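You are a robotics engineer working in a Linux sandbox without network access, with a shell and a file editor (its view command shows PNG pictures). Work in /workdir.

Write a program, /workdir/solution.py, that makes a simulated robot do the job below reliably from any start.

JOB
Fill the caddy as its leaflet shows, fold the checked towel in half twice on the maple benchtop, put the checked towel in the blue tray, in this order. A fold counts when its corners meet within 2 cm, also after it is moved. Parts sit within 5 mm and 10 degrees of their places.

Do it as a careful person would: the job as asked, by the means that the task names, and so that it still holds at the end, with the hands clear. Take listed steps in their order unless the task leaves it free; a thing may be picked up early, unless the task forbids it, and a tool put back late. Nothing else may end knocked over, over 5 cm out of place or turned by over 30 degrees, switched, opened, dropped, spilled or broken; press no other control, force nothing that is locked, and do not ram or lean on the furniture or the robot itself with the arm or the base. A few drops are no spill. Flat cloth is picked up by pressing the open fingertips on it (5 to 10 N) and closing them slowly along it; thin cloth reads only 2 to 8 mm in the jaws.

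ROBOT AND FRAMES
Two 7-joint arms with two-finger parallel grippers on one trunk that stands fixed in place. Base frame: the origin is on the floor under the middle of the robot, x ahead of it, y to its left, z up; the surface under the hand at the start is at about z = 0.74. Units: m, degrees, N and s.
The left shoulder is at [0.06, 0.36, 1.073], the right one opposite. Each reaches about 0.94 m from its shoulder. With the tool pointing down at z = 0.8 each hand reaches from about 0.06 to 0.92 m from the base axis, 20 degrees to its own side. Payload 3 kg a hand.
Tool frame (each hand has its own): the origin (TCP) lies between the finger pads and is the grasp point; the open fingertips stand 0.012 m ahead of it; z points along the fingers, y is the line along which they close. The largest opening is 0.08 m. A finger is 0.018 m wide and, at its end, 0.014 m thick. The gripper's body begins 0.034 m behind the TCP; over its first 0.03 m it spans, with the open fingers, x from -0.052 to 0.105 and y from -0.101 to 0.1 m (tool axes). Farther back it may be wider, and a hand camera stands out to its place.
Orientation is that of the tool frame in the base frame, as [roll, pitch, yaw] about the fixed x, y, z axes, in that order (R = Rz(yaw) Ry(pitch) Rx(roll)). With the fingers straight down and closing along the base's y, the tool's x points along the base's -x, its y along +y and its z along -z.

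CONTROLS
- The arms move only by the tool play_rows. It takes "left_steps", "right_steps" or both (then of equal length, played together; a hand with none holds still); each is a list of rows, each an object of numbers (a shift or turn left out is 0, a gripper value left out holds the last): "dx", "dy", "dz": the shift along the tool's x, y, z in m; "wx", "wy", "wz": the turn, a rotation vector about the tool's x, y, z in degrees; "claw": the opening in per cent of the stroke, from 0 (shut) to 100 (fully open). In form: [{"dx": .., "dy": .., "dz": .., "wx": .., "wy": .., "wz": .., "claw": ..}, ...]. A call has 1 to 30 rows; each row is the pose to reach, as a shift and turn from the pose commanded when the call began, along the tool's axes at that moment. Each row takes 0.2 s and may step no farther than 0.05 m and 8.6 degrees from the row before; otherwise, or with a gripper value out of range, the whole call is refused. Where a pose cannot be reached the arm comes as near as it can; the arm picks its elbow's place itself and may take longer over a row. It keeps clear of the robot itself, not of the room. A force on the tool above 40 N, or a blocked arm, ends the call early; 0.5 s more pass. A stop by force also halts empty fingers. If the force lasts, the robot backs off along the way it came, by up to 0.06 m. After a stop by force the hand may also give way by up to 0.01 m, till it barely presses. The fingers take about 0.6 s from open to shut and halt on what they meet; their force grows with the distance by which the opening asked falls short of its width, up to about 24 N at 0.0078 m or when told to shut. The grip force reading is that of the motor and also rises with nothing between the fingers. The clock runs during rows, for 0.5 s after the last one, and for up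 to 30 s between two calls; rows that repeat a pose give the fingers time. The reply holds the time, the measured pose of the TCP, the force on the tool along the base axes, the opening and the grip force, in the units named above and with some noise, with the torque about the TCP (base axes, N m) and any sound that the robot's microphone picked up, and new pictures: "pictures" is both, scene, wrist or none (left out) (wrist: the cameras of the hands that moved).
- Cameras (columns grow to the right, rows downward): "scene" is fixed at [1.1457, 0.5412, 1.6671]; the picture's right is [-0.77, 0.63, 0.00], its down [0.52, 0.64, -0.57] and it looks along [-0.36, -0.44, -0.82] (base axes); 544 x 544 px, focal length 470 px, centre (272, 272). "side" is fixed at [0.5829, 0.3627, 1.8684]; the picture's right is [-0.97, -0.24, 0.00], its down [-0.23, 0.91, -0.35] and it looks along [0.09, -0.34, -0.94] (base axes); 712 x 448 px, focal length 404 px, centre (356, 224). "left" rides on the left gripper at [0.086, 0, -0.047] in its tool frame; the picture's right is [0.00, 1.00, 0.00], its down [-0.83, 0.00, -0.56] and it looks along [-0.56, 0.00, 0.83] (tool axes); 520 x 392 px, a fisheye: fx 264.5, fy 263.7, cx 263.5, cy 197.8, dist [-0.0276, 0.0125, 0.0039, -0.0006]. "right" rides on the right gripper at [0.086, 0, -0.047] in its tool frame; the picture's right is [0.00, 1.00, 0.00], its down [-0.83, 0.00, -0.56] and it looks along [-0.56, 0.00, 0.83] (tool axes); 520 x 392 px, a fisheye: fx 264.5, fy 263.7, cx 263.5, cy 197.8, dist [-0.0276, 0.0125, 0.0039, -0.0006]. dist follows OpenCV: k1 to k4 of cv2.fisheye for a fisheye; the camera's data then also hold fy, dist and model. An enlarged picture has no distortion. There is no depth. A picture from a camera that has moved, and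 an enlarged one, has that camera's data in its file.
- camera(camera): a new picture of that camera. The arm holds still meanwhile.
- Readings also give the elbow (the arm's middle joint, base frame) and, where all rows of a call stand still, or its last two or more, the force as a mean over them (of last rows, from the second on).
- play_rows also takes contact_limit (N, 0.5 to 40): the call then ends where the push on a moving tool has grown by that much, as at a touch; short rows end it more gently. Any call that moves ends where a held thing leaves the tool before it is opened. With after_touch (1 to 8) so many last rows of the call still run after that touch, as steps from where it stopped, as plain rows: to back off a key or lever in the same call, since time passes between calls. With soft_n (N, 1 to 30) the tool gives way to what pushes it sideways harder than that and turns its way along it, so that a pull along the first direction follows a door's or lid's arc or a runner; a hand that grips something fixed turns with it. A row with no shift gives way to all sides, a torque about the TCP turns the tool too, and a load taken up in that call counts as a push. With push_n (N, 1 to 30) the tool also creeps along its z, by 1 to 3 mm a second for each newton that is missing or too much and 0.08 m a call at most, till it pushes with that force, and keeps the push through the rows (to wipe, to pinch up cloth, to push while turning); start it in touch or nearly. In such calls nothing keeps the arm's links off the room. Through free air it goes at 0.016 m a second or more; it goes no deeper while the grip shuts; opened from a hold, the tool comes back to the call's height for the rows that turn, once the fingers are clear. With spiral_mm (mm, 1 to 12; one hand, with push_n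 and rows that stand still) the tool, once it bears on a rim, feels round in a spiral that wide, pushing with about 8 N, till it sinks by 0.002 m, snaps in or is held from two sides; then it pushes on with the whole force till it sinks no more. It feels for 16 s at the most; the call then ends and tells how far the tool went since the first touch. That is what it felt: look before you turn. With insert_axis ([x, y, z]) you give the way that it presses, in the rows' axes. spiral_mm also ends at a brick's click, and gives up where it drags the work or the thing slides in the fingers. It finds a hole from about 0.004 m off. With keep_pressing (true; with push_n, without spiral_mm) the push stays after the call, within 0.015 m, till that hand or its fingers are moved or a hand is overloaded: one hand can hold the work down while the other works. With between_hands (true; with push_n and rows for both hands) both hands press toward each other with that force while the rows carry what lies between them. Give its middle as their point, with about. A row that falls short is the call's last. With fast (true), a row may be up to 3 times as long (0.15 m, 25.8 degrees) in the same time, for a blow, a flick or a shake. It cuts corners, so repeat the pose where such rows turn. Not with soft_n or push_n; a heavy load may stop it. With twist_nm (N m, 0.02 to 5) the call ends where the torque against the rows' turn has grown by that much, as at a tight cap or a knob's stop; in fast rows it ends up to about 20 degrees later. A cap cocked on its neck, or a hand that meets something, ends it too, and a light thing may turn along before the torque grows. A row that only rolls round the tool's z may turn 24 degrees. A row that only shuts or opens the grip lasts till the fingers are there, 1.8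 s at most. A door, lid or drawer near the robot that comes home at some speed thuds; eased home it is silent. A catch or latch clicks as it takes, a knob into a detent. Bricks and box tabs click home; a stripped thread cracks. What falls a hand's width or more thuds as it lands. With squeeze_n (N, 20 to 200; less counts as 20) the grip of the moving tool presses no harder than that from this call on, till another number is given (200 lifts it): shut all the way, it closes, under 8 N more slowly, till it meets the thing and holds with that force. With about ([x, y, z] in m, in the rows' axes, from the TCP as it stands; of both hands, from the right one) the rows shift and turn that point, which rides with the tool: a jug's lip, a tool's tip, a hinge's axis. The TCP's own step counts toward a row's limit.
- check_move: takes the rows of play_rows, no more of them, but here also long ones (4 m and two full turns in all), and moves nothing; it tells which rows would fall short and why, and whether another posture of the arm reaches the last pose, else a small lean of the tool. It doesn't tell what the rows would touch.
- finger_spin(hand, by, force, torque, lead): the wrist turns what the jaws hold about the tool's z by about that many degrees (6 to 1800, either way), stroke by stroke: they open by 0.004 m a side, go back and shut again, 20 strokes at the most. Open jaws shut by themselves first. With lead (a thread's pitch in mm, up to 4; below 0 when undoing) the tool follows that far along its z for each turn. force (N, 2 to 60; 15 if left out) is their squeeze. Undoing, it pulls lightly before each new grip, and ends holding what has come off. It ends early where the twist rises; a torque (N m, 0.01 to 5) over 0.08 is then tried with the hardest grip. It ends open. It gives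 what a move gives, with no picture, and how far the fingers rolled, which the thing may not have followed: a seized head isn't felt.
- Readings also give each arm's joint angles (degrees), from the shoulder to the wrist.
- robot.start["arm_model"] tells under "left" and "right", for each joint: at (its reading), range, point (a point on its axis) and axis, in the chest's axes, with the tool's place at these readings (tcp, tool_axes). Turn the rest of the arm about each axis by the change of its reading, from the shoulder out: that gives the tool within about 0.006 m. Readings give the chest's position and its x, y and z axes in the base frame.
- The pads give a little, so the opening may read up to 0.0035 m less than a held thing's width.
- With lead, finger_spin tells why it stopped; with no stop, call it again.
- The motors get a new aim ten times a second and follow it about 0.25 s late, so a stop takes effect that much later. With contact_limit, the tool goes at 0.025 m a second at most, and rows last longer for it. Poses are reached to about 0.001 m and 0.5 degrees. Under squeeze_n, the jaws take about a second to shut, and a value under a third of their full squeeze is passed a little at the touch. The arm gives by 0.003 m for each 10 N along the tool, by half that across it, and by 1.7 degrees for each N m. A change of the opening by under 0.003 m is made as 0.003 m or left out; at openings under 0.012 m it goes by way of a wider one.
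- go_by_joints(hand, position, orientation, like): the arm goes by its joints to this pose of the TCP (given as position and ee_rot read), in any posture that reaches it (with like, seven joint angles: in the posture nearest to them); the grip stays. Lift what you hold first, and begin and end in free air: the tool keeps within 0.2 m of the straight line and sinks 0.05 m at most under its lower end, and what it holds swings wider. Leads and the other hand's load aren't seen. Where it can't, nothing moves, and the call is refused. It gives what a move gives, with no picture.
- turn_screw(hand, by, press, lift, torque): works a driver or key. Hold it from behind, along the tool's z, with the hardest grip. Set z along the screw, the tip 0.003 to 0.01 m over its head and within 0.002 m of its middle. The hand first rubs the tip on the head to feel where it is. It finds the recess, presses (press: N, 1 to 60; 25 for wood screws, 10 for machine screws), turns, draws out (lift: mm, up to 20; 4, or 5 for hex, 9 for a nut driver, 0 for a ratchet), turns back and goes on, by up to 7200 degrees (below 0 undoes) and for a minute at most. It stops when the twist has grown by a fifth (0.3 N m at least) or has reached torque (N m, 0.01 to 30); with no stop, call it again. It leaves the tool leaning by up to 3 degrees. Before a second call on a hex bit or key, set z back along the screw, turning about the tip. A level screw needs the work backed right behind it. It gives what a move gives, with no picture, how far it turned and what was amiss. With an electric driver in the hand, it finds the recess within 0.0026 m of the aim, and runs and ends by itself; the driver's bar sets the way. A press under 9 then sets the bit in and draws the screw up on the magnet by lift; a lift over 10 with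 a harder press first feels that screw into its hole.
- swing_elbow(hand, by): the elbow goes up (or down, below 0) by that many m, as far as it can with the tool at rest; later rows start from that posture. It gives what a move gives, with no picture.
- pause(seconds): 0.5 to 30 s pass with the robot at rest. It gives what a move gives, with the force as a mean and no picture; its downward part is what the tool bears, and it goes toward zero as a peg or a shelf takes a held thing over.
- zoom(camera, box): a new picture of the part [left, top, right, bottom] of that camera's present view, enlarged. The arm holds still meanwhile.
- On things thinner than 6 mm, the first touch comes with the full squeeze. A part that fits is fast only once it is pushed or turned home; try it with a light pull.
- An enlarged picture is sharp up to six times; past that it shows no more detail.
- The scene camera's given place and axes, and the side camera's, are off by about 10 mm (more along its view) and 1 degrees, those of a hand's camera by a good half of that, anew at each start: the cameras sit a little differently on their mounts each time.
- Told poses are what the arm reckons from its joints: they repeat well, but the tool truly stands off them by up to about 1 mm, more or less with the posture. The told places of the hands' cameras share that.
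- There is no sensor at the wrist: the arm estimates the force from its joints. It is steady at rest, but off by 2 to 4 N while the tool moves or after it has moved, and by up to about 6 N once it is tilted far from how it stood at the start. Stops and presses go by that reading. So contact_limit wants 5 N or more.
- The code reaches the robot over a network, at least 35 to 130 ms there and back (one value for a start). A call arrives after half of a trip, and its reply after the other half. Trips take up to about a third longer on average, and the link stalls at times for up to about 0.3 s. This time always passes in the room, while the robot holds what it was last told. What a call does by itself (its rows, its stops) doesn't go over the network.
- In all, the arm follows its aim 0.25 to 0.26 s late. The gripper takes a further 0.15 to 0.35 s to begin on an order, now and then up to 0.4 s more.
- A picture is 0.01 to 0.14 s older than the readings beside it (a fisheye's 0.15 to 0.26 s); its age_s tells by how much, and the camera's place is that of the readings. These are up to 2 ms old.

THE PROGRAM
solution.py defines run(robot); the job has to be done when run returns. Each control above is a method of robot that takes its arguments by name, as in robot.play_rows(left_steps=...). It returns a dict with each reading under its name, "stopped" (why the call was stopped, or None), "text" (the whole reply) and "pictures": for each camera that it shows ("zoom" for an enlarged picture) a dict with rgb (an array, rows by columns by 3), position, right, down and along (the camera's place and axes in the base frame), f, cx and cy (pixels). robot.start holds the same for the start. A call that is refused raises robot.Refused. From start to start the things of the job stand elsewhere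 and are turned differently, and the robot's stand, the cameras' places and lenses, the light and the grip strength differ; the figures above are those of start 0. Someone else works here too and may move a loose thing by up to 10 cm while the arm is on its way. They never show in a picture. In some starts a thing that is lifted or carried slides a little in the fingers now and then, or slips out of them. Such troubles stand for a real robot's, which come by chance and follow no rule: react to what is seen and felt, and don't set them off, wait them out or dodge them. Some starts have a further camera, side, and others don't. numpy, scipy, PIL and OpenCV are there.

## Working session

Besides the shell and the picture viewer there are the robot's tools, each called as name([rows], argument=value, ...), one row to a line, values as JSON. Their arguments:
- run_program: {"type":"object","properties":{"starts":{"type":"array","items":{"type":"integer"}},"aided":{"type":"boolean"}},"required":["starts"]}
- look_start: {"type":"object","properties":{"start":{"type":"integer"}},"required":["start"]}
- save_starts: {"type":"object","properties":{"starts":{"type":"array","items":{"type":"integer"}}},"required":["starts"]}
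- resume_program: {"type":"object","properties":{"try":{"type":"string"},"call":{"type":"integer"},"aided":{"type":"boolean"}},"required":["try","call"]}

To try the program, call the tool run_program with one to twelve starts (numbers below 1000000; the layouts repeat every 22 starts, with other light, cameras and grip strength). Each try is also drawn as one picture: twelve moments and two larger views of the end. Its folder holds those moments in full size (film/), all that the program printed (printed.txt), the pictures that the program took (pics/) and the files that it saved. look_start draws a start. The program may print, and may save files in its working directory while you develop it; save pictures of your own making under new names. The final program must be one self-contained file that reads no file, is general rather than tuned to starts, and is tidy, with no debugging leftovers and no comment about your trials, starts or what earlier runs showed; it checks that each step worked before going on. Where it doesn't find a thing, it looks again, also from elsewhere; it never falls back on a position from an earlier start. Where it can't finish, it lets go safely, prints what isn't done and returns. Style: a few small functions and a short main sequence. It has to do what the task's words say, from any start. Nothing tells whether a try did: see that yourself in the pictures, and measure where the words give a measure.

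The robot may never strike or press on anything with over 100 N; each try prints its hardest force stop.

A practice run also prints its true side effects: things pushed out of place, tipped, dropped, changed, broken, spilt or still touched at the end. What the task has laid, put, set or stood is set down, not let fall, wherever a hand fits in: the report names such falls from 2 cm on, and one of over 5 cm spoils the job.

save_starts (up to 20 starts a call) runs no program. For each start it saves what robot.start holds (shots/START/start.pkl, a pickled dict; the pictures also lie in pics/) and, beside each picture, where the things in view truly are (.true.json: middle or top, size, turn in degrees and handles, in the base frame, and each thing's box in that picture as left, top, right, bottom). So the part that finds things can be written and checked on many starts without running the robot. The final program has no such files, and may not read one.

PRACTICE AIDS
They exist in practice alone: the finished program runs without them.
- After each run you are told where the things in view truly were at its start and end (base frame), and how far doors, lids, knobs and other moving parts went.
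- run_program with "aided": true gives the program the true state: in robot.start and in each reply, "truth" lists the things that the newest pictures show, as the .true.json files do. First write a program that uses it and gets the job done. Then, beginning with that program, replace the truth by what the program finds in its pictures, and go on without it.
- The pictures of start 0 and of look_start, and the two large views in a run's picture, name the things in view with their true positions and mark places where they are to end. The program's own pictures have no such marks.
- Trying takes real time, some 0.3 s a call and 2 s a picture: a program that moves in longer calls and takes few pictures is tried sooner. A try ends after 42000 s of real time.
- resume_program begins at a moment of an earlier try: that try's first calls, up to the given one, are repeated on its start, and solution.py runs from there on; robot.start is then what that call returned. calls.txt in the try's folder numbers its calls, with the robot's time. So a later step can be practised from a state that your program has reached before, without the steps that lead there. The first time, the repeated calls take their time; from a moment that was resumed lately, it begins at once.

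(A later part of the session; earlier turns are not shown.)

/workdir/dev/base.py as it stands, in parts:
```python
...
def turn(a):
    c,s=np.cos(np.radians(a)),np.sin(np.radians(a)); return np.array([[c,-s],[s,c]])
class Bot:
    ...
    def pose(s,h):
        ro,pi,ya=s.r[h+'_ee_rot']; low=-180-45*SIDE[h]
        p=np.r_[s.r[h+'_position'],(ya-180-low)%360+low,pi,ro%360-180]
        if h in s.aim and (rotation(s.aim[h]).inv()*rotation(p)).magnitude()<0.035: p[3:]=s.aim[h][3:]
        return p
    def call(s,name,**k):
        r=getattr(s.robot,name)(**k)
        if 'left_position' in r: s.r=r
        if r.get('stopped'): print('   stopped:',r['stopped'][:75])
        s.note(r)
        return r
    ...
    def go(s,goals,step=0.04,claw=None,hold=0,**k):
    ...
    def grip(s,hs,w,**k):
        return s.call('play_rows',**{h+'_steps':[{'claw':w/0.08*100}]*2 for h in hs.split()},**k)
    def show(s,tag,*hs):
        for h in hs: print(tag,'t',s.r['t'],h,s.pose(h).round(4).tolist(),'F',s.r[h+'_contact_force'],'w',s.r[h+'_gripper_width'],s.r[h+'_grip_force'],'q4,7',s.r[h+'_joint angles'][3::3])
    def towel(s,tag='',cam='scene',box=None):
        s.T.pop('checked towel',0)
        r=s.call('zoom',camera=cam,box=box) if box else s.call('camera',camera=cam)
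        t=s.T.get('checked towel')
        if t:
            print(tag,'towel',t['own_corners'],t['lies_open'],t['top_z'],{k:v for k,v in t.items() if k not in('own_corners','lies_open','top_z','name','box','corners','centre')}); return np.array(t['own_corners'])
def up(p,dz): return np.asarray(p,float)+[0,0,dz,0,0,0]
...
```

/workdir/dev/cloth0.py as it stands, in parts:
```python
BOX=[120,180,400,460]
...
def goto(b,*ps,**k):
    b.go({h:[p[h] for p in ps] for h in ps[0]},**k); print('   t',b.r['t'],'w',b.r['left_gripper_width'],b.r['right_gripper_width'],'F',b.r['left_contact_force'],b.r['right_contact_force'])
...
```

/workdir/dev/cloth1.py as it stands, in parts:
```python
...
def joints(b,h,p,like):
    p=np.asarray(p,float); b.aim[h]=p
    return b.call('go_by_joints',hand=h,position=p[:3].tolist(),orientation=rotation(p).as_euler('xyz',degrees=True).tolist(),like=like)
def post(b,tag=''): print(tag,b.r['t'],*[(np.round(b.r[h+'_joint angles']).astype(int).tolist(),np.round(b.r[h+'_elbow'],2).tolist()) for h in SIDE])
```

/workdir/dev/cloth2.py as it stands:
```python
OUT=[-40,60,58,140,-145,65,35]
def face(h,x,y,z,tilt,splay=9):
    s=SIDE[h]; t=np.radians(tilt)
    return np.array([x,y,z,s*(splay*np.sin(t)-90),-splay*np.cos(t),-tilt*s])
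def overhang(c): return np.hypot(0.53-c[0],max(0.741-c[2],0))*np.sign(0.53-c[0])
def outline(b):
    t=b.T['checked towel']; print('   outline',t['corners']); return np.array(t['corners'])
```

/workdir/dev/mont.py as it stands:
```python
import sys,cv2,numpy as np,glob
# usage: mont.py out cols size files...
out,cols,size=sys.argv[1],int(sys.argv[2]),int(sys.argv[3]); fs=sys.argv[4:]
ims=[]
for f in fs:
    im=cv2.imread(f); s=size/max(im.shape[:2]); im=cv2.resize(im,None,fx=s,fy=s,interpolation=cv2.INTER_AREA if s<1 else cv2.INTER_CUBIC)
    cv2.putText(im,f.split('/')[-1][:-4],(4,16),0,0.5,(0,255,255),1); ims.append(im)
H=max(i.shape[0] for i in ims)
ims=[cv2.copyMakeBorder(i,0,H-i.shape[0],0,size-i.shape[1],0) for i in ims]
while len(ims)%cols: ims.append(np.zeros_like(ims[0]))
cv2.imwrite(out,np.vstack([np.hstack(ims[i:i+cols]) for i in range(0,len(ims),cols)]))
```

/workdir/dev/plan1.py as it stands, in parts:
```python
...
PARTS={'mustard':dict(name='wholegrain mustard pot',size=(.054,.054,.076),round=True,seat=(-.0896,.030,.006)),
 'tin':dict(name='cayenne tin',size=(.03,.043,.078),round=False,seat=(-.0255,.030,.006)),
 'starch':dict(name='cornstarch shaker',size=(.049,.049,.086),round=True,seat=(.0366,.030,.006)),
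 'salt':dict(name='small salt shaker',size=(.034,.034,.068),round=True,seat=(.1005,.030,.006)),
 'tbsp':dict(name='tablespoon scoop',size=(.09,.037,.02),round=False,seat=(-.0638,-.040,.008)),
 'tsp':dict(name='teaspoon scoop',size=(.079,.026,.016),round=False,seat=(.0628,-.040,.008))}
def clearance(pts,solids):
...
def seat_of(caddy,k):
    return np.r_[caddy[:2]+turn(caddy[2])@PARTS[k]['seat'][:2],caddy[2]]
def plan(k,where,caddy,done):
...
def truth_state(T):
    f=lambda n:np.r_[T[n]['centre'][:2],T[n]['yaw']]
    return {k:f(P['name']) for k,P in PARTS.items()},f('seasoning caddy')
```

resume_program(try="036_start0", call=152, aided=true)

```text
start 0: the program ran to its end; ended at 246 s after 37 calls; force stops 0; side effects: none; picture: runs/037_start0/film.png
truly, at the start (base frame, m): seasoning caddy middle [0.854, -0.351, 0.753], turned -96.0 degrees; wholegrain mustard pot middle [0.711, -0.284, 0.778], turned -96.0 degrees; cayenne tin middle [0.701, -0.11, 0.779], turned -48.0 degrees; cornstarch shaker middle [0.715, -0.362, 0.783], turned -67.0 degrees; small salt shaker middle [0.79, -0.112, 0.774], turned -52.0 degrees; tablespoon scoop middle [0.592, -0.322, 0.75], turned -74.0 degrees; teaspoon scoop middle [0.576, -0.168, 0.748], turned -74.0 degrees; checked towel middle [0.767, 0.066, 0.745], its own corners [[0.588, 0.21, 0.744], [0.809, 0.107, 0.763], [0.916, -0.11, 0.741], [0.9, 0.207, 0.741]], 65% lying open; maple benchtop top [0.93, 0.0, 0.74], turned -90.0 degrees; linen tray top [0.786, 0.396, 0.744], turned -85.0 degrees; blue tray middle [0.786, 0.396, 0.75], turned -85.0 degrees
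truly, at the end (base frame, m): seasoning caddy middle [0.854, -0.351, 0.753], turned -96.0 degrees; wholegrain mustard pot middle [0.891, -0.264, 0.784], turned -88.0 degrees; cayenne tin middle [0.887, -0.328, 0.785], turned -95.0 degrees; cornstarch shaker middle [0.882, -0.389, 0.789], turned -65.0 degrees; small salt shaker middle [0.875, -0.454, 0.78], turned -45.0 degrees; tablespoon scoop middle [0.542, -0.371, 0.75], turned -48.0 degrees; teaspoon scoop middle [0.81, -0.409, 0.754], turned -95.0 degrees; checked towel middle [0.599, 0.137, 0.745], its own corners [[0.503, 0.217, 0.741], [0.508, 0.213, 0.74], [0.511, 0.213, 0.739], [0.517, 0.207, 0.739]], 27% lying open; maple benchtop top [0.93, 0.0, 0.74], turned -90.0 degrees; linen tray top [0.786, 0.396, 0.744], turned -85.0 degrees; blue tray middle [0.786, 0.396, 0.75], turned -85.0 degrees
14.9 w 0.0399 0.0399 F [0.9, -1.7, -1.8] [0.4, 1.4, 3.9]
 214.9 ([-10, -1, 30, 151, -104, 22, 32], [0.13, 0.33, 1.39]) ([13, 55, 30, 140, -149, 112, 75], [0.34, -0.25, 1.2])
   t 216.5 w 0.0399 0.0399 F [1.4, -1.4, -2.4] [0.0, 0.5, 0.7]
grip t 218.1 right [0.5145, -0.0911, 0.7438, 90.0, 0.0, 90.0] F [0.0, 0.9, 1.2] w 0.0026 24.1 q4,7 [134.5, 76.9]
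1 towel [[0.508, -0.109, 0.744], [0.51, -0.104, 0.745], [0.509, 0.212, 0.74], [0.517, 0.206, 0.737]] 0.52 0.757 {}
   t 222.8 w 0.0399 0.0026 F [0.0, -1.2, -2.2] [-1.9, 1.5, 2.1]
 222.8 ([13, 64, 41, 63, -40, 67, -128], [0.35, 0.24, 1.16]) ([17, 54, 23, 134, -149, 104, 77], [0.34, -0.24, 1.2])
   stopped: stopped in row 6 (left hand): the force on the tool changed by as much as w
touch t 226.0 left [0.6753, -0.0975, 0.7553, -180.0, 0.0, 0.0] F [-0.6, -0.1, 0.2] w 0.0399 0.0 q4,7 [58.6, -127.0]
pinched t 229.8 left [0.6753, -0.0791, 0.7569, -180.0, 0.0, 0.0] F [-1.5, -2.5, 6.6] w 0.0083 12.7 q4,7 [64.3, -126.7]
1 towel [[0.509, -0.109, 0.744], [0.51, -0.104, 0.745], [0.511, 0.211, 0.741], [0.518, 0.205, 0.738]] 0.51 0.757 {}
   t 231.7 w 0.0017 0.0026 F [1.0, -1.5, -1.0] [1.0, 1.8, 2.5]
2 towel [[0.51, -0.064, 0.854], [0.511, -0.059, 0.85], [0.512, 0.212, 0.741], [0.518, 0.205, 0.738]] 0.44 0.854 {}
   t 233.8 w 0.0017 0.0026 F [1.2, 0.5, -0.3] [-0.4, 1.9, 1.8]
2 towel [[0.509, 0.048, 0.9], [0.51, 0.049, 0.892], [0.512, 0.213, 0.74], [0.518, 0.206, 0.738]] 0.3 0.9 {}
   t 235.9 w 0.0017 0.0026 F [-0.5, -0.3, -0.7] [1.5, 0.6, 1.7]
2 towel [[0.51, 0.16, 0.863], [0.511, 0.154, 0.856], [0.512, 0.213, 0.74], [0.518, 0.207, 0.738]] 0.27 0.863 {}
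   t 237.9 w 0.0017 0.0026 F [0.9, -1.9, 1.4] [1.4, -0.8, 3.3]
2 towel [[0.511, 0.207, 0.764], [0.512, 0.196, 0.763], [0.512, 0.213, 0.74], [0.518, 0.207, 0.738]] 0.25 0.778 {}
 237.9 ([-4, 51, 31, 93, -55, 64, -126], [0.35, 0.34, 1.21]) ([53, 63, 13, 91, -122, 86, -118], [0.24, -0.1, 1.14])
   t 242.7 w 0.0198 0.0026 F [0.2, -0.3, -1.3] [1.7, -1.5, 2.2]
3 towel [[0.511, 0.207, 0.764], [0.512, 0.196, 0.763], [0.512, 0.213, 0.74], [0.518, 0.207, 0.738]] 0.26 0.776 {}
4 towel [[0.504, 0.213, 0.762], [0.507, 0.203, 0.76], [0.512, 0.213, 0.739], [0.518, 0.207, 0.738]] 0.26 0.768 {}
   t 245.9 w 0.0198 0.0119 F [0.0, -0.2, -0.9] [0.2, 0.9, 0.6]
6 towel [[0.503, 0.217, 0.741], [0.508, 0.213, 0.74], [0.511, 0.213, 0.739], [0.517, 0.207, 0.739]] 0.27 0.766 {}
   outline [[0.691, 0.067, 0.752], [0.701, 0.208, 0.753], [0.503, 0.217, 0.741], [0.501, 0.065, 0.746]]
198.48923802375793 245.9
```

```bash
cd /workdir && ls runs/037_start0/pics/*.png | xargs -n1 basename | tr '\n' ' '; python dev/mont.py view/m.png 4 400 $(ls runs/037_start0/pics/*_left.png | tail -9) $(ls runs/037_start0/pics/*_right.png | tail -2) $(ls runs/037_start0/pics/*zoom.png | tail -1)
```

```text
186_left.png 187_zoom.png 192_zoom.png 194_left.png 196_left.png 200_zoom.png 201_left.png 203_zoom.png 204_left.png 206_zoom.png 207_left.png 209_zoom.png 210_left.png 212_zoom.png 213_left.png 214_right.png 218_zoom.png 219_right.png 220_left.png 222_zoom.png 224_zoom.png 225_right.png 226_left.png 
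```

View /workdir/view/m.png

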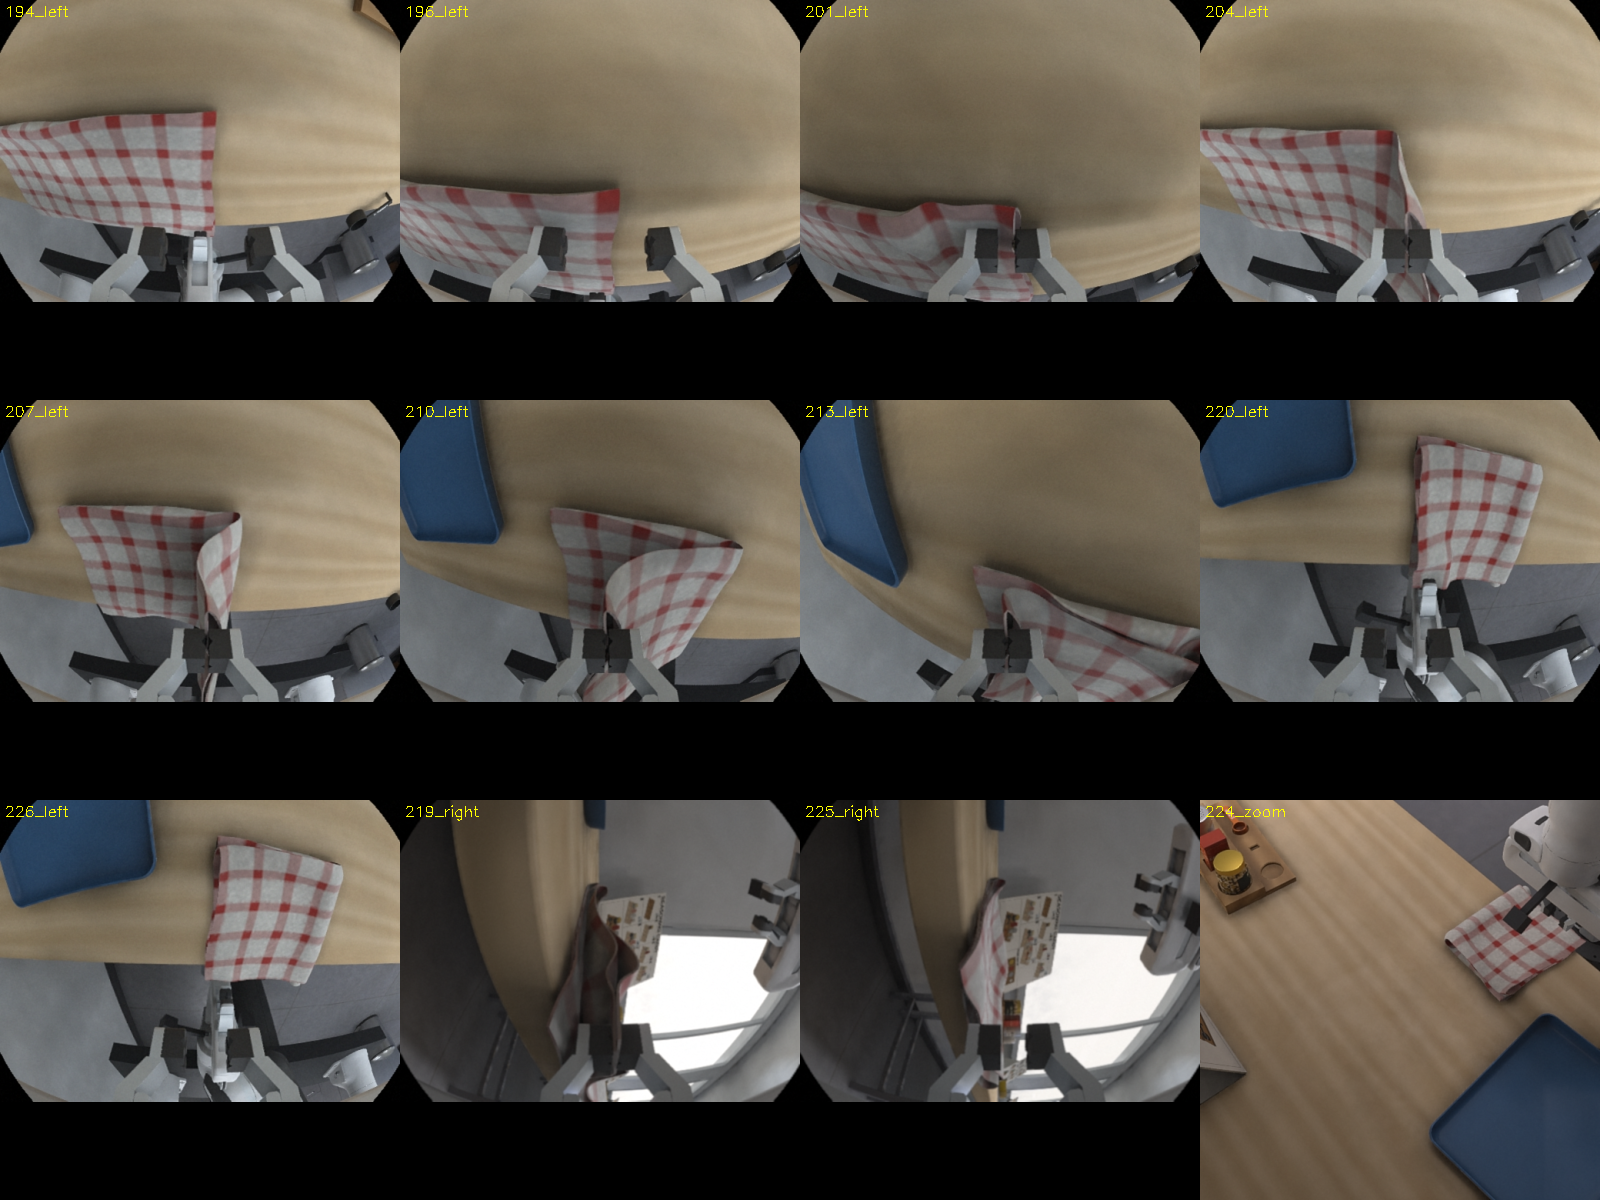

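```bash
cd /workdir && tail -1 runs/037_start0/calls.txt
cat >> dev/cloth2.py <<'EOF'
def level(x,y,z,spin=0): return np.array([x,y,z,90,spin,90.])
def spread(c): return round(1000*max(np.linalg.norm(p-q) for p in c for q in c),1)
EOF
cat > dev/e33.py <<'EOF'
def run(robot):
    b=Bot(robot); t0=time.time(); h='left'; GX=0.515; IN=0.05
    b.aim['right']=level(0,0,0,-180); p=b.pose('right')
    goto(b,{'right':level(0.46,0.1,0.85,-150)},{'right':level(0.48,-0.25,0.95,0)}); post(b)
    joints(b,'right',[0.5,-0.36,1.05,0,0,0],[0,0,0,125,0,58,0])
    c=b.towel('0','scene',BOX); o=outline(b); tray=b.T['blue tray']; print(tray)
    y0=c[:,1].max()-IN
    joints(b,h,face(h,0.48,y0,0.85,50),OUT); b.call('camera',camera=h)
    goto(b,{h:face(h,0.46,y0,0.76,75)},{h:face(h,0.485,y0,0.746,80)},claw=0.05)
    goto(b,{h:face(h,GX,y0,0.744,80)},step=0.01)
    b.grip(h,0); b.show('grip',h); c=b.towel('1','scene',BOX); print(spread(c))
    goto(b,{h:face(h,0.55,y0,0.81,55)},{h:face(h,0.60,y0,0.90,25)},{h:face(h,0.66,y0,1.0,5)},step=0.02)
    c=b.towel('hang','scene',BOX); print(spread(c)); b.call('camera',camera=h); outline(b)
    a=tray['yaw']+90
    def T(u,z,t): 
        p=face(h,0,0,z,t); p[3]+=a; p[:2]=tray['centre'][:2]+turn(a)@[u,0.078-IN]; return p
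    TB=[240,240,540,540]
    goto(b,{h:T(0.02,1.0,0)},{h:T(0.07,0.97,0)},step=0.03)
    c=b.towel('hang','scene',TB); print(spread(c)); b.call('camera',camera=h); outline(b)
    goto(b,{h:T(0.06,0.93,0)},{h:T(0.0,0.87,10)},step=0.015)
    c=b.towel('lay','scene',TB); print(spread(c)); b.call('camera',camera=h); outline(b)
    goto(b,{h:T(-0.055,0.81,20)},{h:T(-0.085,0.77,25)},step=0.012)
    c=b.towel('laid','scene',TB); print(spread(c)); b.call('camera',camera=h); outline(b)
    b.grip(h,0.03)
    goto(b,{h:T(-0.10,0.80,25)},{h:T(-0.10,0.95,0)},step=0.012)
    c=b.towel('end','scene',TB); print(spread(c)); b.call('camera',camera=h); outline(b)
    print(time.time()-t0,b.r['t'])
EOF
cat dev/base.py dev/cloth0.py dev/cloth1.py dev/cloth2.py dev/e33.py > solution.py
```

```text
189 246.1 s camera
```

resume_program(try="037_start0", call=189, aided=true)

```text
start 0: the program ran to its end; ended at 286 s after 25 calls; force stops 0; side effects: none; picture: runs/038_start0/film.png
truly, at the start (base frame, m): seasoning caddy middle [0.854, -0.351, 0.753], turned -96.0 degrees; wholegrain mustard pot middle [0.711, -0.284, 0.778], turned -96.0 degrees; cayenne tin middle [0.701, -0.11, 0.779], turned -48.0 degrees; cornstarch shaker middle [0.715, -0.362, 0.783], turned -67.0 degrees; small salt shaker middle [0.79, -0.112, 0.774], turned -52.0 degrees; tablespoon scoop middle [0.592, -0.322, 0.75], turned -74.0 degrees; teaspoon scoop middle [0.576, -0.168, 0.748], turned -74.0 degrees; checked towel middle [0.767, 0.066, 0.745], its own corners [[0.588, 0.21, 0.744], [0.809, 0.107, 0.763], [0.916, -0.11, 0.741], [0.9, 0.207, 0.741]], 65% lying open; maple benchtop top [0.93, 0.0, 0.74], turned -90.0 degrees; linen tray top [0.786, 0.396, 0.744],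 turned -85.0 degrees; blue tray middle [0.786, 0.396, 0.75], turned -85.0 degrees
truly, at the end (base frame, m): seasoning caddy middle [0.854, -0.351, 0.753], turned -96.0 degrees; wholegrain mustard pot middle [0.891, -0.264, 0.784], turned -88.0 degrees; cayenne tin middle [0.887, -0.328, 0.785], turned -95.0 degrees; cornstarch shaker middle [0.882, -0.389, 0.789], turned -65.0 degrees; small salt shaker middle [0.875, -0.454, 0.78], turned -45.0 degrees; tablespoon scoop middle [0.542, -0.371, 0.75], turned -48.0 degrees; teaspoon scoop middle [0.81, -0.409, 0.754], turned -95.0 degrees; checked towel middle [0.769, 0.409, 0.757], its own corners [[0.67, 0.463, 0.75], [0.673, 0.459, 0.748], [0.673, 0.456, 0.747], [0.68, 0.453, 0.745]], 20% lying open; maple benchtop top [0.93, 0.0, 0.74], turned -90.0 degrees; linen tray top [0.786, 0.396, 0.744], turned -85.0 degrees; blue tray middle [0.786, 0.396, 0.75], turned -85.0 degrees
   t 251.5 w 0.0198 0.0119 F [1.0, 0.7, -0.8] [-0.6, 2.3, 2.9]
 251.5 ([-37, 27, 53, 120, -29, 48, -146], [0.25, 0.42, 1.33]) ([14, -3, 11, 170, -154, 78, 85], [0.12, -0.33, 1.39])
0 towel [[0.503, 0.217, 0.741], [0.508, 0.213, 0.74], [0.511, 0.213, 0.739], [0.517, 0.207, 0.739]] 0.27 0.766 {}
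   outline [[0.691, 0.067, 0.752], [0.701, 0.208, 0.753], [0.503, 0.217, 0.741], [0.501, 0.065, 0.746]]
{'name': 'blue tray', 'centre': [0.786, 0.396, 0.75], 'size': [0.235, 0.275, 0.02], 'yaw': -85.0, 'tilt': 0, 'foot_top_z': [0.74, 0.76]}
   t 263.1 w 0.0498 0.0119 F [1.4, 0.8, -1.8] [-0.8, 0.7, -1.5]
   t 264.3 w 0.0498 0.0119 F [1.6, 0.0, -2.0] [-1.1, 0.2, -1.4]
grip t 266.7 left [0.5155, 0.1664, 0.7453, -81.1367, -1.5628, -80.0] F [1.8, 0.2, 0.4] w 0.0043 24.5 q4,7 [141.9, 70.1]
1 towel [[0.503, 0.216, 0.753], [0.508, 0.213, 0.747], [0.51, 0.213, 0.74], [0.517, 0.206, 0.74]] 0.27 0.766 {}
21.6
   t 270.8 w 0.0043 0.0119 F [0.9, -0.5, -0.9] [-0.3, 0.2, -0.8]
hang towel [[0.668, 0.215, 1.012], [0.66, 0.212, 1.007], [0.652, 0.211, 1.002], [0.654, 0.204, 0.996]] 0.08 1.012 {}
23.9
   outline [[0.666, 0.089, 0.823], [0.694, 0.161, 0.821], [0.655, 0.218, 0.816], [0.594, 0.108, 0.976]]
   t 274.3 w 0.0043 0.0119 F [0.3, -0.5, 0.0] [-2.2, 1.2, -0.5]
hang towel [[0.858, 0.481, 0.982], [0.85, 0.478, 0.978], [0.842, 0.475, 0.973], [0.844, 0.469, 0.968]] 0.07 0.982 {}
23.2
   outline [[0.863, 0.366, 0.792], [0.897, 0.42, 0.793], [0.84, 0.481, 0.803], [0.793, 0.371, 0.948]]
   t 276.8 w 0.0043 0.0119 F [0.4, -0.9, -0.5] [-1.3, 1.5, -1.2]
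lay towel [[0.784, 0.474, 0.883], [0.779, 0.47, 0.879], [0.771, 0.468, 0.873], [0.774, 0.462, 0.867]] 0.13 0.883 {}
22.4
   outline [[0.854, 0.354, 0.746], [0.873, 0.486, 0.75], [0.771, 0.468, 0.873], [0.724, 0.377, 0.832]]
   t 280.0 w 0.0043 0.0119 F [2.6, -1.6, 2.7] [-1.3, -0.4, -0.4]
laid towel [[0.695, 0.466, 0.785], [0.69, 0.462, 0.778], [0.686, 0.461, 0.771], [0.688, 0.453, 0.765]] 0.19 0.791 {}
24.9
   outline [[0.687, 0.348, 0.76], [0.854, 0.354, 0.759], [0.852, 0.48, 0.774], [0.686, 0.461, 0.771]]
   t 285.6 w 0.0304 0.0119 F [1.0, -0.7, -1.4] [-0.8, -0.3, -0.7]
end towel [[0.67, 0.463, 0.75], [0.673, 0.459, 0.748], [0.673, 0.456, 0.747], [0.68, 0.453, 0.745]] 0.2 0.791 {}
15.0
   outline [[0.689, 0.34, 0.757], [0.855, 0.352, 0.755], [0.855, 0.482, 0.772], [0.67, 0.463, 0.75]]
158.79023432731628 285.6
```

```bash
cd /workdir && python dev/mont.py view/m.png 4 400 $(ls runs/038_start0/pics/*_left.png | tail -6) $(ls runs/038_start0/pics/*zoom.png | tail -6)
```

```text
(no output)
```

View /workdir/view/m.png

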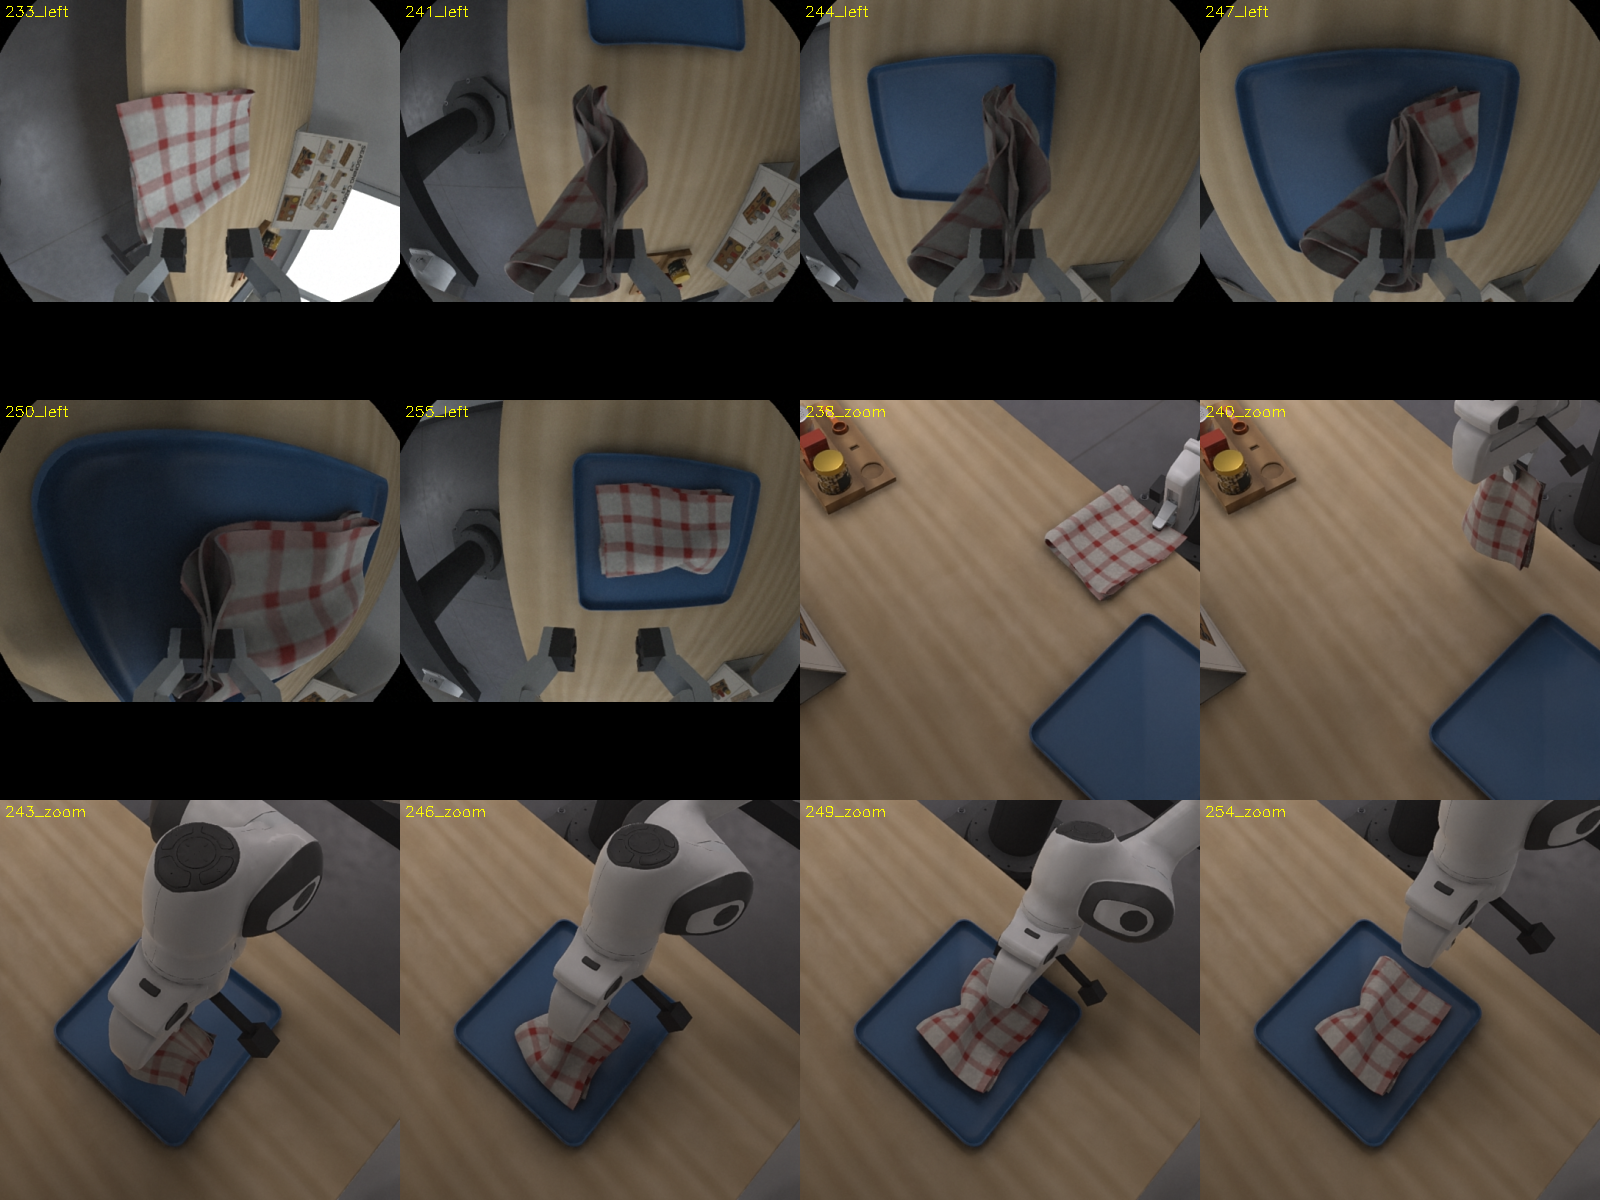

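```bash
cd /workdir
cat > dev/e34.py <<'EOF'
def run(robot):
    b=Bot(robot); h='right'
    b.call('camera',camera='scene')
    for n in ('tablespoon scoop','teaspoon scoop'):
        t=b.T[n]; x,y=t['centre'][:2]
        for yaw,pitch,z in ((t['yaw']+90,0,0.87),(t['yaw']+90,-30,0.92)):
            p=np.array([x,y,z,yaw,pitch,0]); p[:2]-=turn(yaw)@[0.06 if pitch==0 else -0.05,0]
            b.go({h:[up(p,0.05),p]}); r=b.call('camera',camera=h)
            box=[q for q in r['truth'] if q['name']==n][0].get('box') if not isinstance(r['truth'],dict) else None
            print(r['truth'] if box is None else box)
            b.call('zoom',camera=h,box=[160,100,360,300])
EOF
cat dev/base.py dev/e34.py > solution.py; ls runs/00[1-6]*/pics/*.png | wc -l; cat runs/006_start0/printed.txt | cut -c1-260 | tail -22
```

```text
60
salt [  0.79   -0.112 -52.   ] [ 0.79  -0.112  0.799 48.    25.     0.   ] [ 0.875 -0.454  0.805 55.    25.     0.   ] 0.012 0.011979981208938284
 grip t 64.0 right [0.7901, -0.1113, 0.7985, 47.9, 24.6, 0.0] F [-0.7, 1.0, -0.6] w 0.0297 24.0 q4,7 [86.2, -35.2]
 over t 70.7 right [0.876, -0.4537, 0.8318, 55.0, 25.0, 0.0] F [-2.3, 0.4, 1.7] w 0.0297 23.1 q4,7 [53.7, -70.9]
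   {'name': 'small salt shaker', 'centre': [0.876, -0.454, 0.804], 'size': [0.034, 0.034, 0.068], 'yaw': -45.0, 'tilt': 0, 'foot_top_z': [0.77, 0.838]} [  0.87512669  -0.45373224 -95.        ]
   stopped: stopped in row 8 (right hand): the force on the tool changed by as much as was asked; the commanded pose now lies on the row's line, as far along as the tool got
 in t 73.2 right [0.8753, -0.4539, 0.808, 55.0, 25.1, 0.0] F [-0.7, 0.9, -1.7] w 0.0297 23.8 q4,7 [52.3, -71.8]
   {'name': 'small salt shaker', 'centre': [0.875, -0.454, 0.78], 'size': [0.034, 0.034, 0.068], 'yaw': -45.0, 'tilt': 0, 'foot_top_z': [0.746, 0.814]} [  0.87512669  -0.45373224 -95.        ]
tbsp [  0.592  -0.322 -74.   ] [  0.593  -0.327   0.764 -74.      0.    -20.   ] [  0.819  -0.289   0.772 -95.      0.    -20.   ] 0.012 0.0005152051107531024
 grip t 85.7 right [0.5938, -0.3269, 0.7643, -73.9, -0.1, -19.9] F [0.4, -0.1, 0.8] w 0.0112 24.3 q4,7 [135.8, 42.9]
   stopped: stopped in row 5 (right hand): the held thing left the tool; the commanded pose is now the measured one
 over t 91.0 right [0.8198, -0.2894, 0.7838, -95.1, -0.2, -20.2] F [0.0, 1.7, 3.0] w 0.0 18.6 q4,7 [86.2, 87.7]
   {'name': 'tablespoon scoop', 'centre': [0.542, -0.371, 0.75], 'size': [0.09, 0.037, 0.02], 'yaw': -48.0, 'tilt': 0, 'foot_top_z': [0.74, 0.76]} [  0.81971275  -0.28395655 -95.        ]
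 in t 92.8 right [0.819, -0.2885, 0.7682, -95.1, -0.1, -20.2] F [-0.3, 2.1, 1.7] w 0.0 19.1 q4,7 [85.3, 87.7]
   {'name': 'tablespoon scoop', 'centre': [0.542, -0.371, 0.75], 'size': [0.09, 0.037, 0.02], 'yaw': -48.0, 'tilt': 0, 'foot_top_z': [0.74, 0.76]} [  0.81971275  -0.28395655 -95.        ]
tsp [  0.576  -0.168 -74.   ] [  0.583  -0.192   0.76  -74.      0.    -10.   ] [  0.806  -0.435   0.768 -95.      0.    -10.   ] 0.012 -0.001324716990467309
 grip t 102.0 right [0.5835, -0.1922, 0.7606, -73.9, 0.1, -10.1] F [0.3, 0.0, 0.2] w 0.0116 24.2 q4,7 [130.0, 73.4]
 over t 108.5 right [0.8064, -0.435, 0.7797, -95.2, -0.2, -9.9] F [-0.3, 0.1, -0.1] w 0.0112 23.6 q4,7 [81.6, 75.4]
   {'name': 'teaspoon scoop', 'centre': [0.81, -0.409, 0.767], 'size': [0.079, 0.026, 0.016], 'yaw': -95.0, 'tilt': 0, 'foot_top_z': [0.759, 0.776]} [  0.80867883  -0.4100748  -95.        ]
   stopped: stopped in row 5 (right hand): the force on the tool changed by as much as was asked; the commanded pose now lies on the row's line, as far along as the tool got
 in t 110.5 right [0.807, -0.4347, 0.7678, -94.9, 0.3, -9.8] F [-1.3, 0.7, 1.4] w 0.0112 23.7 q4,7 [80.6, 75.5]
   {'name': 'teaspoon scoop', 'centre': [0.81, -0.409, 0.754], 'size': [0.079, 0.026, 0.016], 'yaw': -95.0, 'tilt': 0, 'foot_top_z': [0.746, 0.762]} [  0.80765474  -0.40927484 -96.        ]
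89.47784662246704
```

run_program(starts=[0], aided=true)

```text
start 0: the program ran to its end; ended at 8 s after 13 calls; force stops 0; side effects: none; picture: runs/039_start0/film.png
truly, at the start (base frame, m): seasoning caddy middle [0.854, -0.351, 0.753], turned -96.0 degrees; wholegrain mustard pot middle [0.711, -0.284, 0.778], turned -96.0 degrees; cayenne tin middle [0.701, -0.11, 0.779], turned -48.0 degrees; cornstarch shaker middle [0.715, -0.362, 0.783], turned -67.0 degrees; small salt shaker middle [0.79, -0.112, 0.774], turned -52.0 degrees; tablespoon scoop middle [0.592, -0.322, 0.75], turned -74.0 degrees; teaspoon scoop middle [0.576, -0.168, 0.748], turned -74.0 degrees; checked towel middle [0.767, 0.066, 0.745], its own corners [[0.588, 0.21, 0.744], [0.809, 0.107, 0.763], [0.916, -0.11, 0.741], [0.9, 0.207, 0.741]], 65% lying open; maple benchtop top [0.93, 0.0, 0.74], turned -90.0 degrees; linen tray top [0.786, 0.396, 0.744], turned -85.0 degrees; blue tray middle [0.786, 0.396, 0.75], turned -85.0 degrees
truly, at the end (base frame, m): seasoning caddy middle [0.854, -0.351, 0.753], turned -96.0 degrees; wholegrain mustard pot middle [0.711, -0.284, 0.778], turned -96.0 degrees; cayenne tin middle [0.701, -0.11, 0.779], turned -48.0 degrees; cornstarch shaker middle [0.715, -0.362, 0.783], turned -67.0 degrees; small salt shaker middle [0.79, -0.112, 0.774], turned -52.0 degrees; tablespoon scoop middle [0.592, -0.322, 0.75], turned -74.0 degrees; teaspoon scoop middle [0.576, -0.168, 0.748], turned -74.0 degrees; checked towel middle [0.767, 0.066, 0.745], its own corners [[0.588, 0.21, 0.744], [0.809, 0.107, 0.763], [0.916, -0.11, 0.741], [0.9, 0.207, 0.741]], 65% lying open; maple benchtop top [0.93, 0.0, 0.74],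 turned -90.0 degrees; linen tray top [0.786, 0.396, 0.744], turned -85.0 degrees; blue tray middle [0.786, 0.396, 0.75], turned -85.0 degrees
9, 0.037, 0.02], 'yaw': -74.0, 'tilt': 0, 'foot_top_z': [0.74, 0.76]}, {'name': 'teaspoon scoop', 'centre': [0.576, -0.168, 0.748], 'size': [0.079, 0.026, 0.016], 'yaw': -74.0, 'tilt': 0, 'foot_top_z': [0.74, 0.756]}, {'name': 'checked towel', 'centre': [0.767, 0.066, 0.745], 'corners': [[0.588, 0.092, 0.752], [0.916, -0.11, 0.741], [0.9, 0.207, 0.741], [0.588, 0.21, 0.744]], 'top_z': 0.763, 'own_corners': [[0.588, 0.21, 0.744], [0.809, 0.107, 0.763], [0.916, -0.11, 0.741], [0.9, 0.207, 0.741]], 'lies_open': 0.65}, {'name': 'maple benchtop', 'top': [0.93, 0.0, 0.74], 'size': [1.38, 0.78], 'yaw': -90.0}, {'name': 'linen tray', 'top': [0.786, 0.396, 0.744], 'size': [0.223, 0.263], 'yaw': -85.0}, {'name': 'blue tray', 'centre': [0.786, 0.396, 0.75], 'size': [0.235, 0.275, 0.02], 'yaw': -85.0, 'tilt': 0, 'foot_top_z': [0.74, 0.76]}]
[{'name': 'seasoning caddy', 'centre': [0.854, -0.351, 0.753], 'size': [0.26, 0.136, 0.026], 'yaw': -96.0, 'tilt': 0, 'foot_top_z': [0.74, 0.766]}, {'name': 'wholegrain mustard pot', 'centre': [0.711, -0.284, 0.778], 'size': [0.054, 0.054, 0.076], 'yaw': -96.0, 'tilt': 0, 'foot_top_z': [0.74, 0.816]}, {'name': 'cayenne tin', 'centre': [0.701, -0.11, 0.779], 'size': [0.03, 0.043, 0.078], 'yaw': -48.0, 'tilt': 0, 'foot_top_z': [0.74, 0.818]}, {'name': 'cornstarch shaker', 'centre': [0.715, -0.362, 0.783], 'size': [0.049, 0.049, 0.086], 'yaw': -67.0, 'tilt': 0, 'foot_top_z': [0.74, 0.826]}, {'name': 'small salt shaker', 'centre': [0.79, -0.112, 0.774], 'size': [0.034, 0.034, 0.068], 'yaw': -52.0, 'tilt': 0, 'foot_top_z': [0.74, 0.808]}, {'name': 'tablespoon scoop', 'centre': [0.592, -0.322, 0.75], 'size': [0.09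, 0.037, 0.02], 'yaw': -74.0, 'tilt': 0, 'foot_top_z': [0.74, 0.76]}, {'name': 'teaspoon scoop', 'centre': [0.576, -0.168, 0.748], 'size': [0.079, 0.026, 0.016], 'yaw': -74.0, 'tilt': 0, 'foot_top_z': [0.74, 0.756]}, {'name': 'checked towel', 'centre': [0.767, 0.066, 0.745], 'corners': [[0.588, 0.092, 0.752], [0.916, -0.11, 0.741], [0.9, 0.207, 0.741], [0.588, 0.21, 0.744]], 'top_z': 0.763, 'own_corners': [[0.588, 0.21, 0.744], [0.809, 0.107, 0.763], [0.916, -0.11, 0.741], [0.9, 0.207, 0.741]], 'lies_open': 0.65}, {'name': 'maple benchtop', 'top': [0.93, 0.0, 0.74], 'size': [1.38, 0.78], 'yaw': -90.0}, {'name': 'linen tray', 'top': [0.786, 0.396, 0.744], 'size': [0.223, 0.263], 'yaw': -85.0}, {'name': 'blue tray', 'centre': [0.786, 0.396, 0.75], 'size': [0.235, 0.275, 0.02], 'yaw': -85.0, 'tilt': 0, 'foot_top_z': [0.74, 0.76]}]
```

```bash
cd /workdir && python dev/mont.py view/m.png 4 400 runs/039_start0/pics/*zoom.png $(ls runs/039_start0/pics/*_right.png | tail -4)
```

```text
(no output)
```

View /workdir/view/m.png

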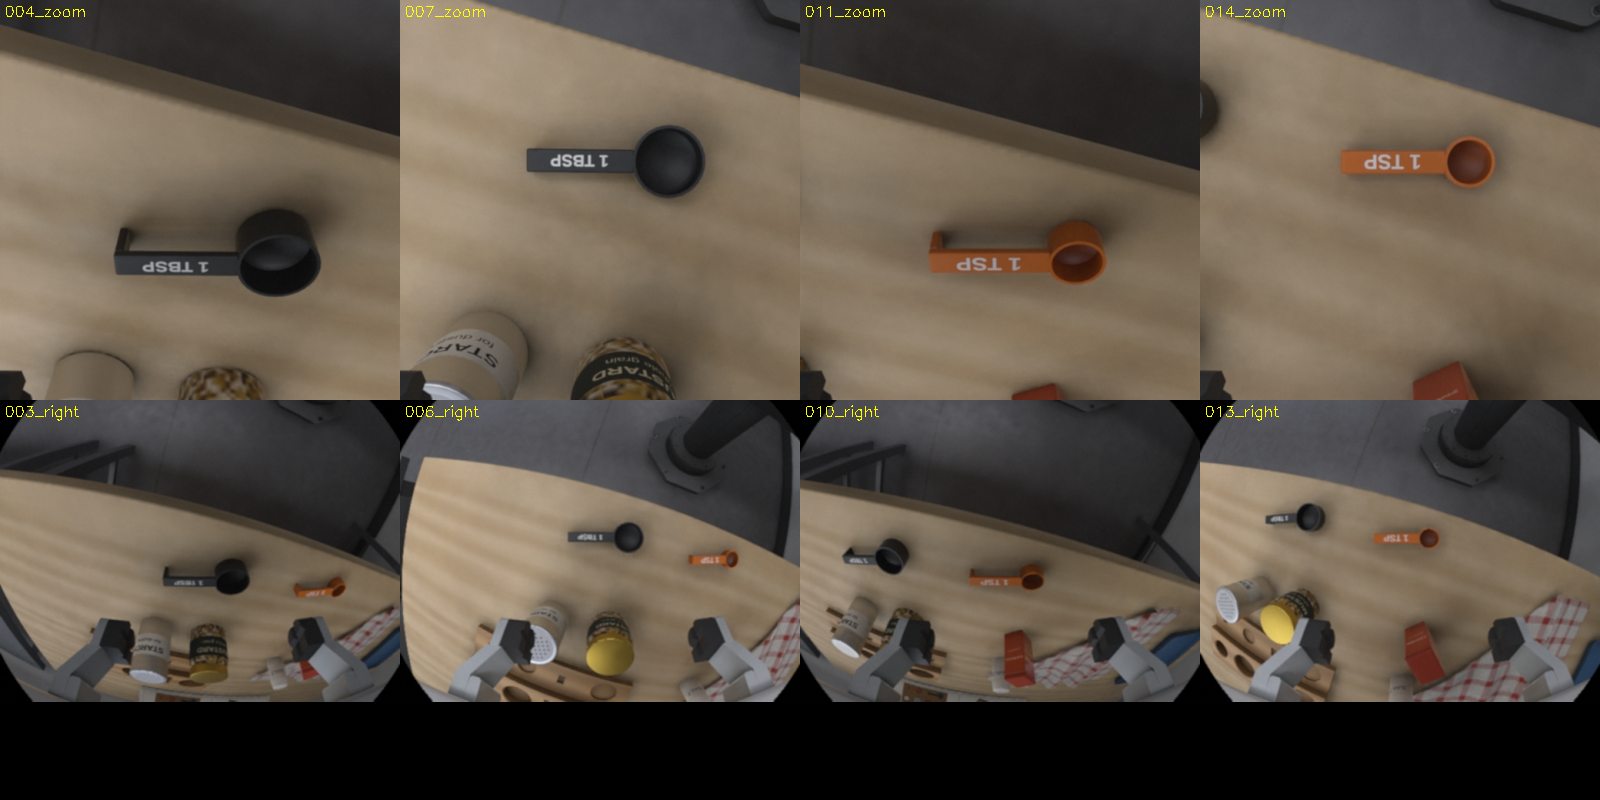

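```bash
cd /workdir && sed -i 's/seat=(-.0638,-.040,.008)/seat=(-.0638,-.040,.006)/; s/seat=(.0628,-.040,.008)/seat=(.0628,-.040,.006)/' dev/plan1.py && cat > dev/e35.py <<'EOF'
import io,contextlib
def fill(b):
    h='right'; done=[]; last={}
    def see(tag,k=None,cam='right'):
        b.call('camera',camera=cam)
        for n,t in b.T.items():
            if 'centre' not in t: continue
            s=np.r_[t['centre'],t.get('yaw',0)/1000,t.get('tilt',0)/1000]
            if n in last and np.abs(s-last[n]).max()>0.004 and (k is None or n!=PARTS[k]['name']): print('  MOVED',tag,b.r['t'],n,last[n],s)
            last[n]=s
        if k:
            t=b.T[PARTS[k]['name']]; p=b.pose(h)
            return np.r_[(turn(-p[3])@(t['centre'][:2]-p[:2]))*1000,(t['centre'][2]-p[2])*1000,t['yaw']-p[3],t['tilt']].round(0).astype(int).tolist()
    see('s',cam='scene')
    b.go({h:[[0.68,-0.28,1.0,0,0,0]]})
    for k,P in PARTS.items():
      for attempt in range(2):
        see('plan'); where,caddy=truth_state(b.T)
        _,A,B,w,sa,sb=plan(k,where,caddy,done)
        b.go({h:[up(A,0.11)]},claw=min(w+0.016,0.08))
        see('hover'); where2,caddy=truth_state(b.T)
        if np.abs(where2[k]-where[k])[:2].max()>0.002:
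            where=where2; _,A,B,w,sa,sb=plan(k,where,caddy,done)
            b.go({h:[up(A,0.11)]},claw=min(w+0.016,0.08))
        b.go({h:[up(A,0.02)]},step=0.03)
        b.go({h:[A]},step=0.01)
        b.grip(h,0); r0=see('grip',k)
        lift=0.10
        r=b.go({h:[up(A,lift)]},step=0.025); r1=see('lift',k); z=b.pose(h)[2]-A[2]
        if not r['stopped']: r=b.go({h:[up(B,lift-0.006),up(B,0.026 if w>0.02 else 0.012)]},step=0.025)
        r2=see('over',k)
        print(k,A[3:],round(sa,3),round(sb,3),r0,r1,r2,b.r['right_gripper_width'],b.r['right_grip_force'])
        if b.r['right_gripper_width']<0.005:
            print('  LOST at',b.r['t'],z,b.pose(h).round(3),b.T[P['name']]); b.go({h:[np.r_[b.pose(h)[:2],0.95,b.pose(h)[3:]],[0.68,-0.28,1.0,0,0,0]]}); see('lost'); 
            if b.T[P['name']]['tilt']<10: continue
            break
        with contextlib.redirect_stdout(io.StringIO()): b.go({h:[up(B,-0.005)]},step=0.004,contact_limit=6)
        dz=b.pose(h)[2]-B[2]
        b.grip(h,w+0.008)
        b.go({h:[up(b.pose(h),0.10)]},step=0.02)
        see('set',k); t=b.T[P['name']]; s=seat_of(truth_state(b.T)[1],k); print('     seat',round(dz*1000),((t['centre'][:2]-s[:2])*1000).round(),t['foot_top_z'][0],t['tilt'],t['yaw']-s[2])
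        done.append(k); break
    b.go({h:[[0.65,-0.3,1.0,0,0,0]]}); see('end',cam='scene')
def run(robot):
    b=Bot(robot); t0=time.time()
    fill(b)
    print(time.time()-t0)
EOF
cat dev/base.py dev/plan1.py dev/e35.py > solution.py
```

```text
(no output)
```

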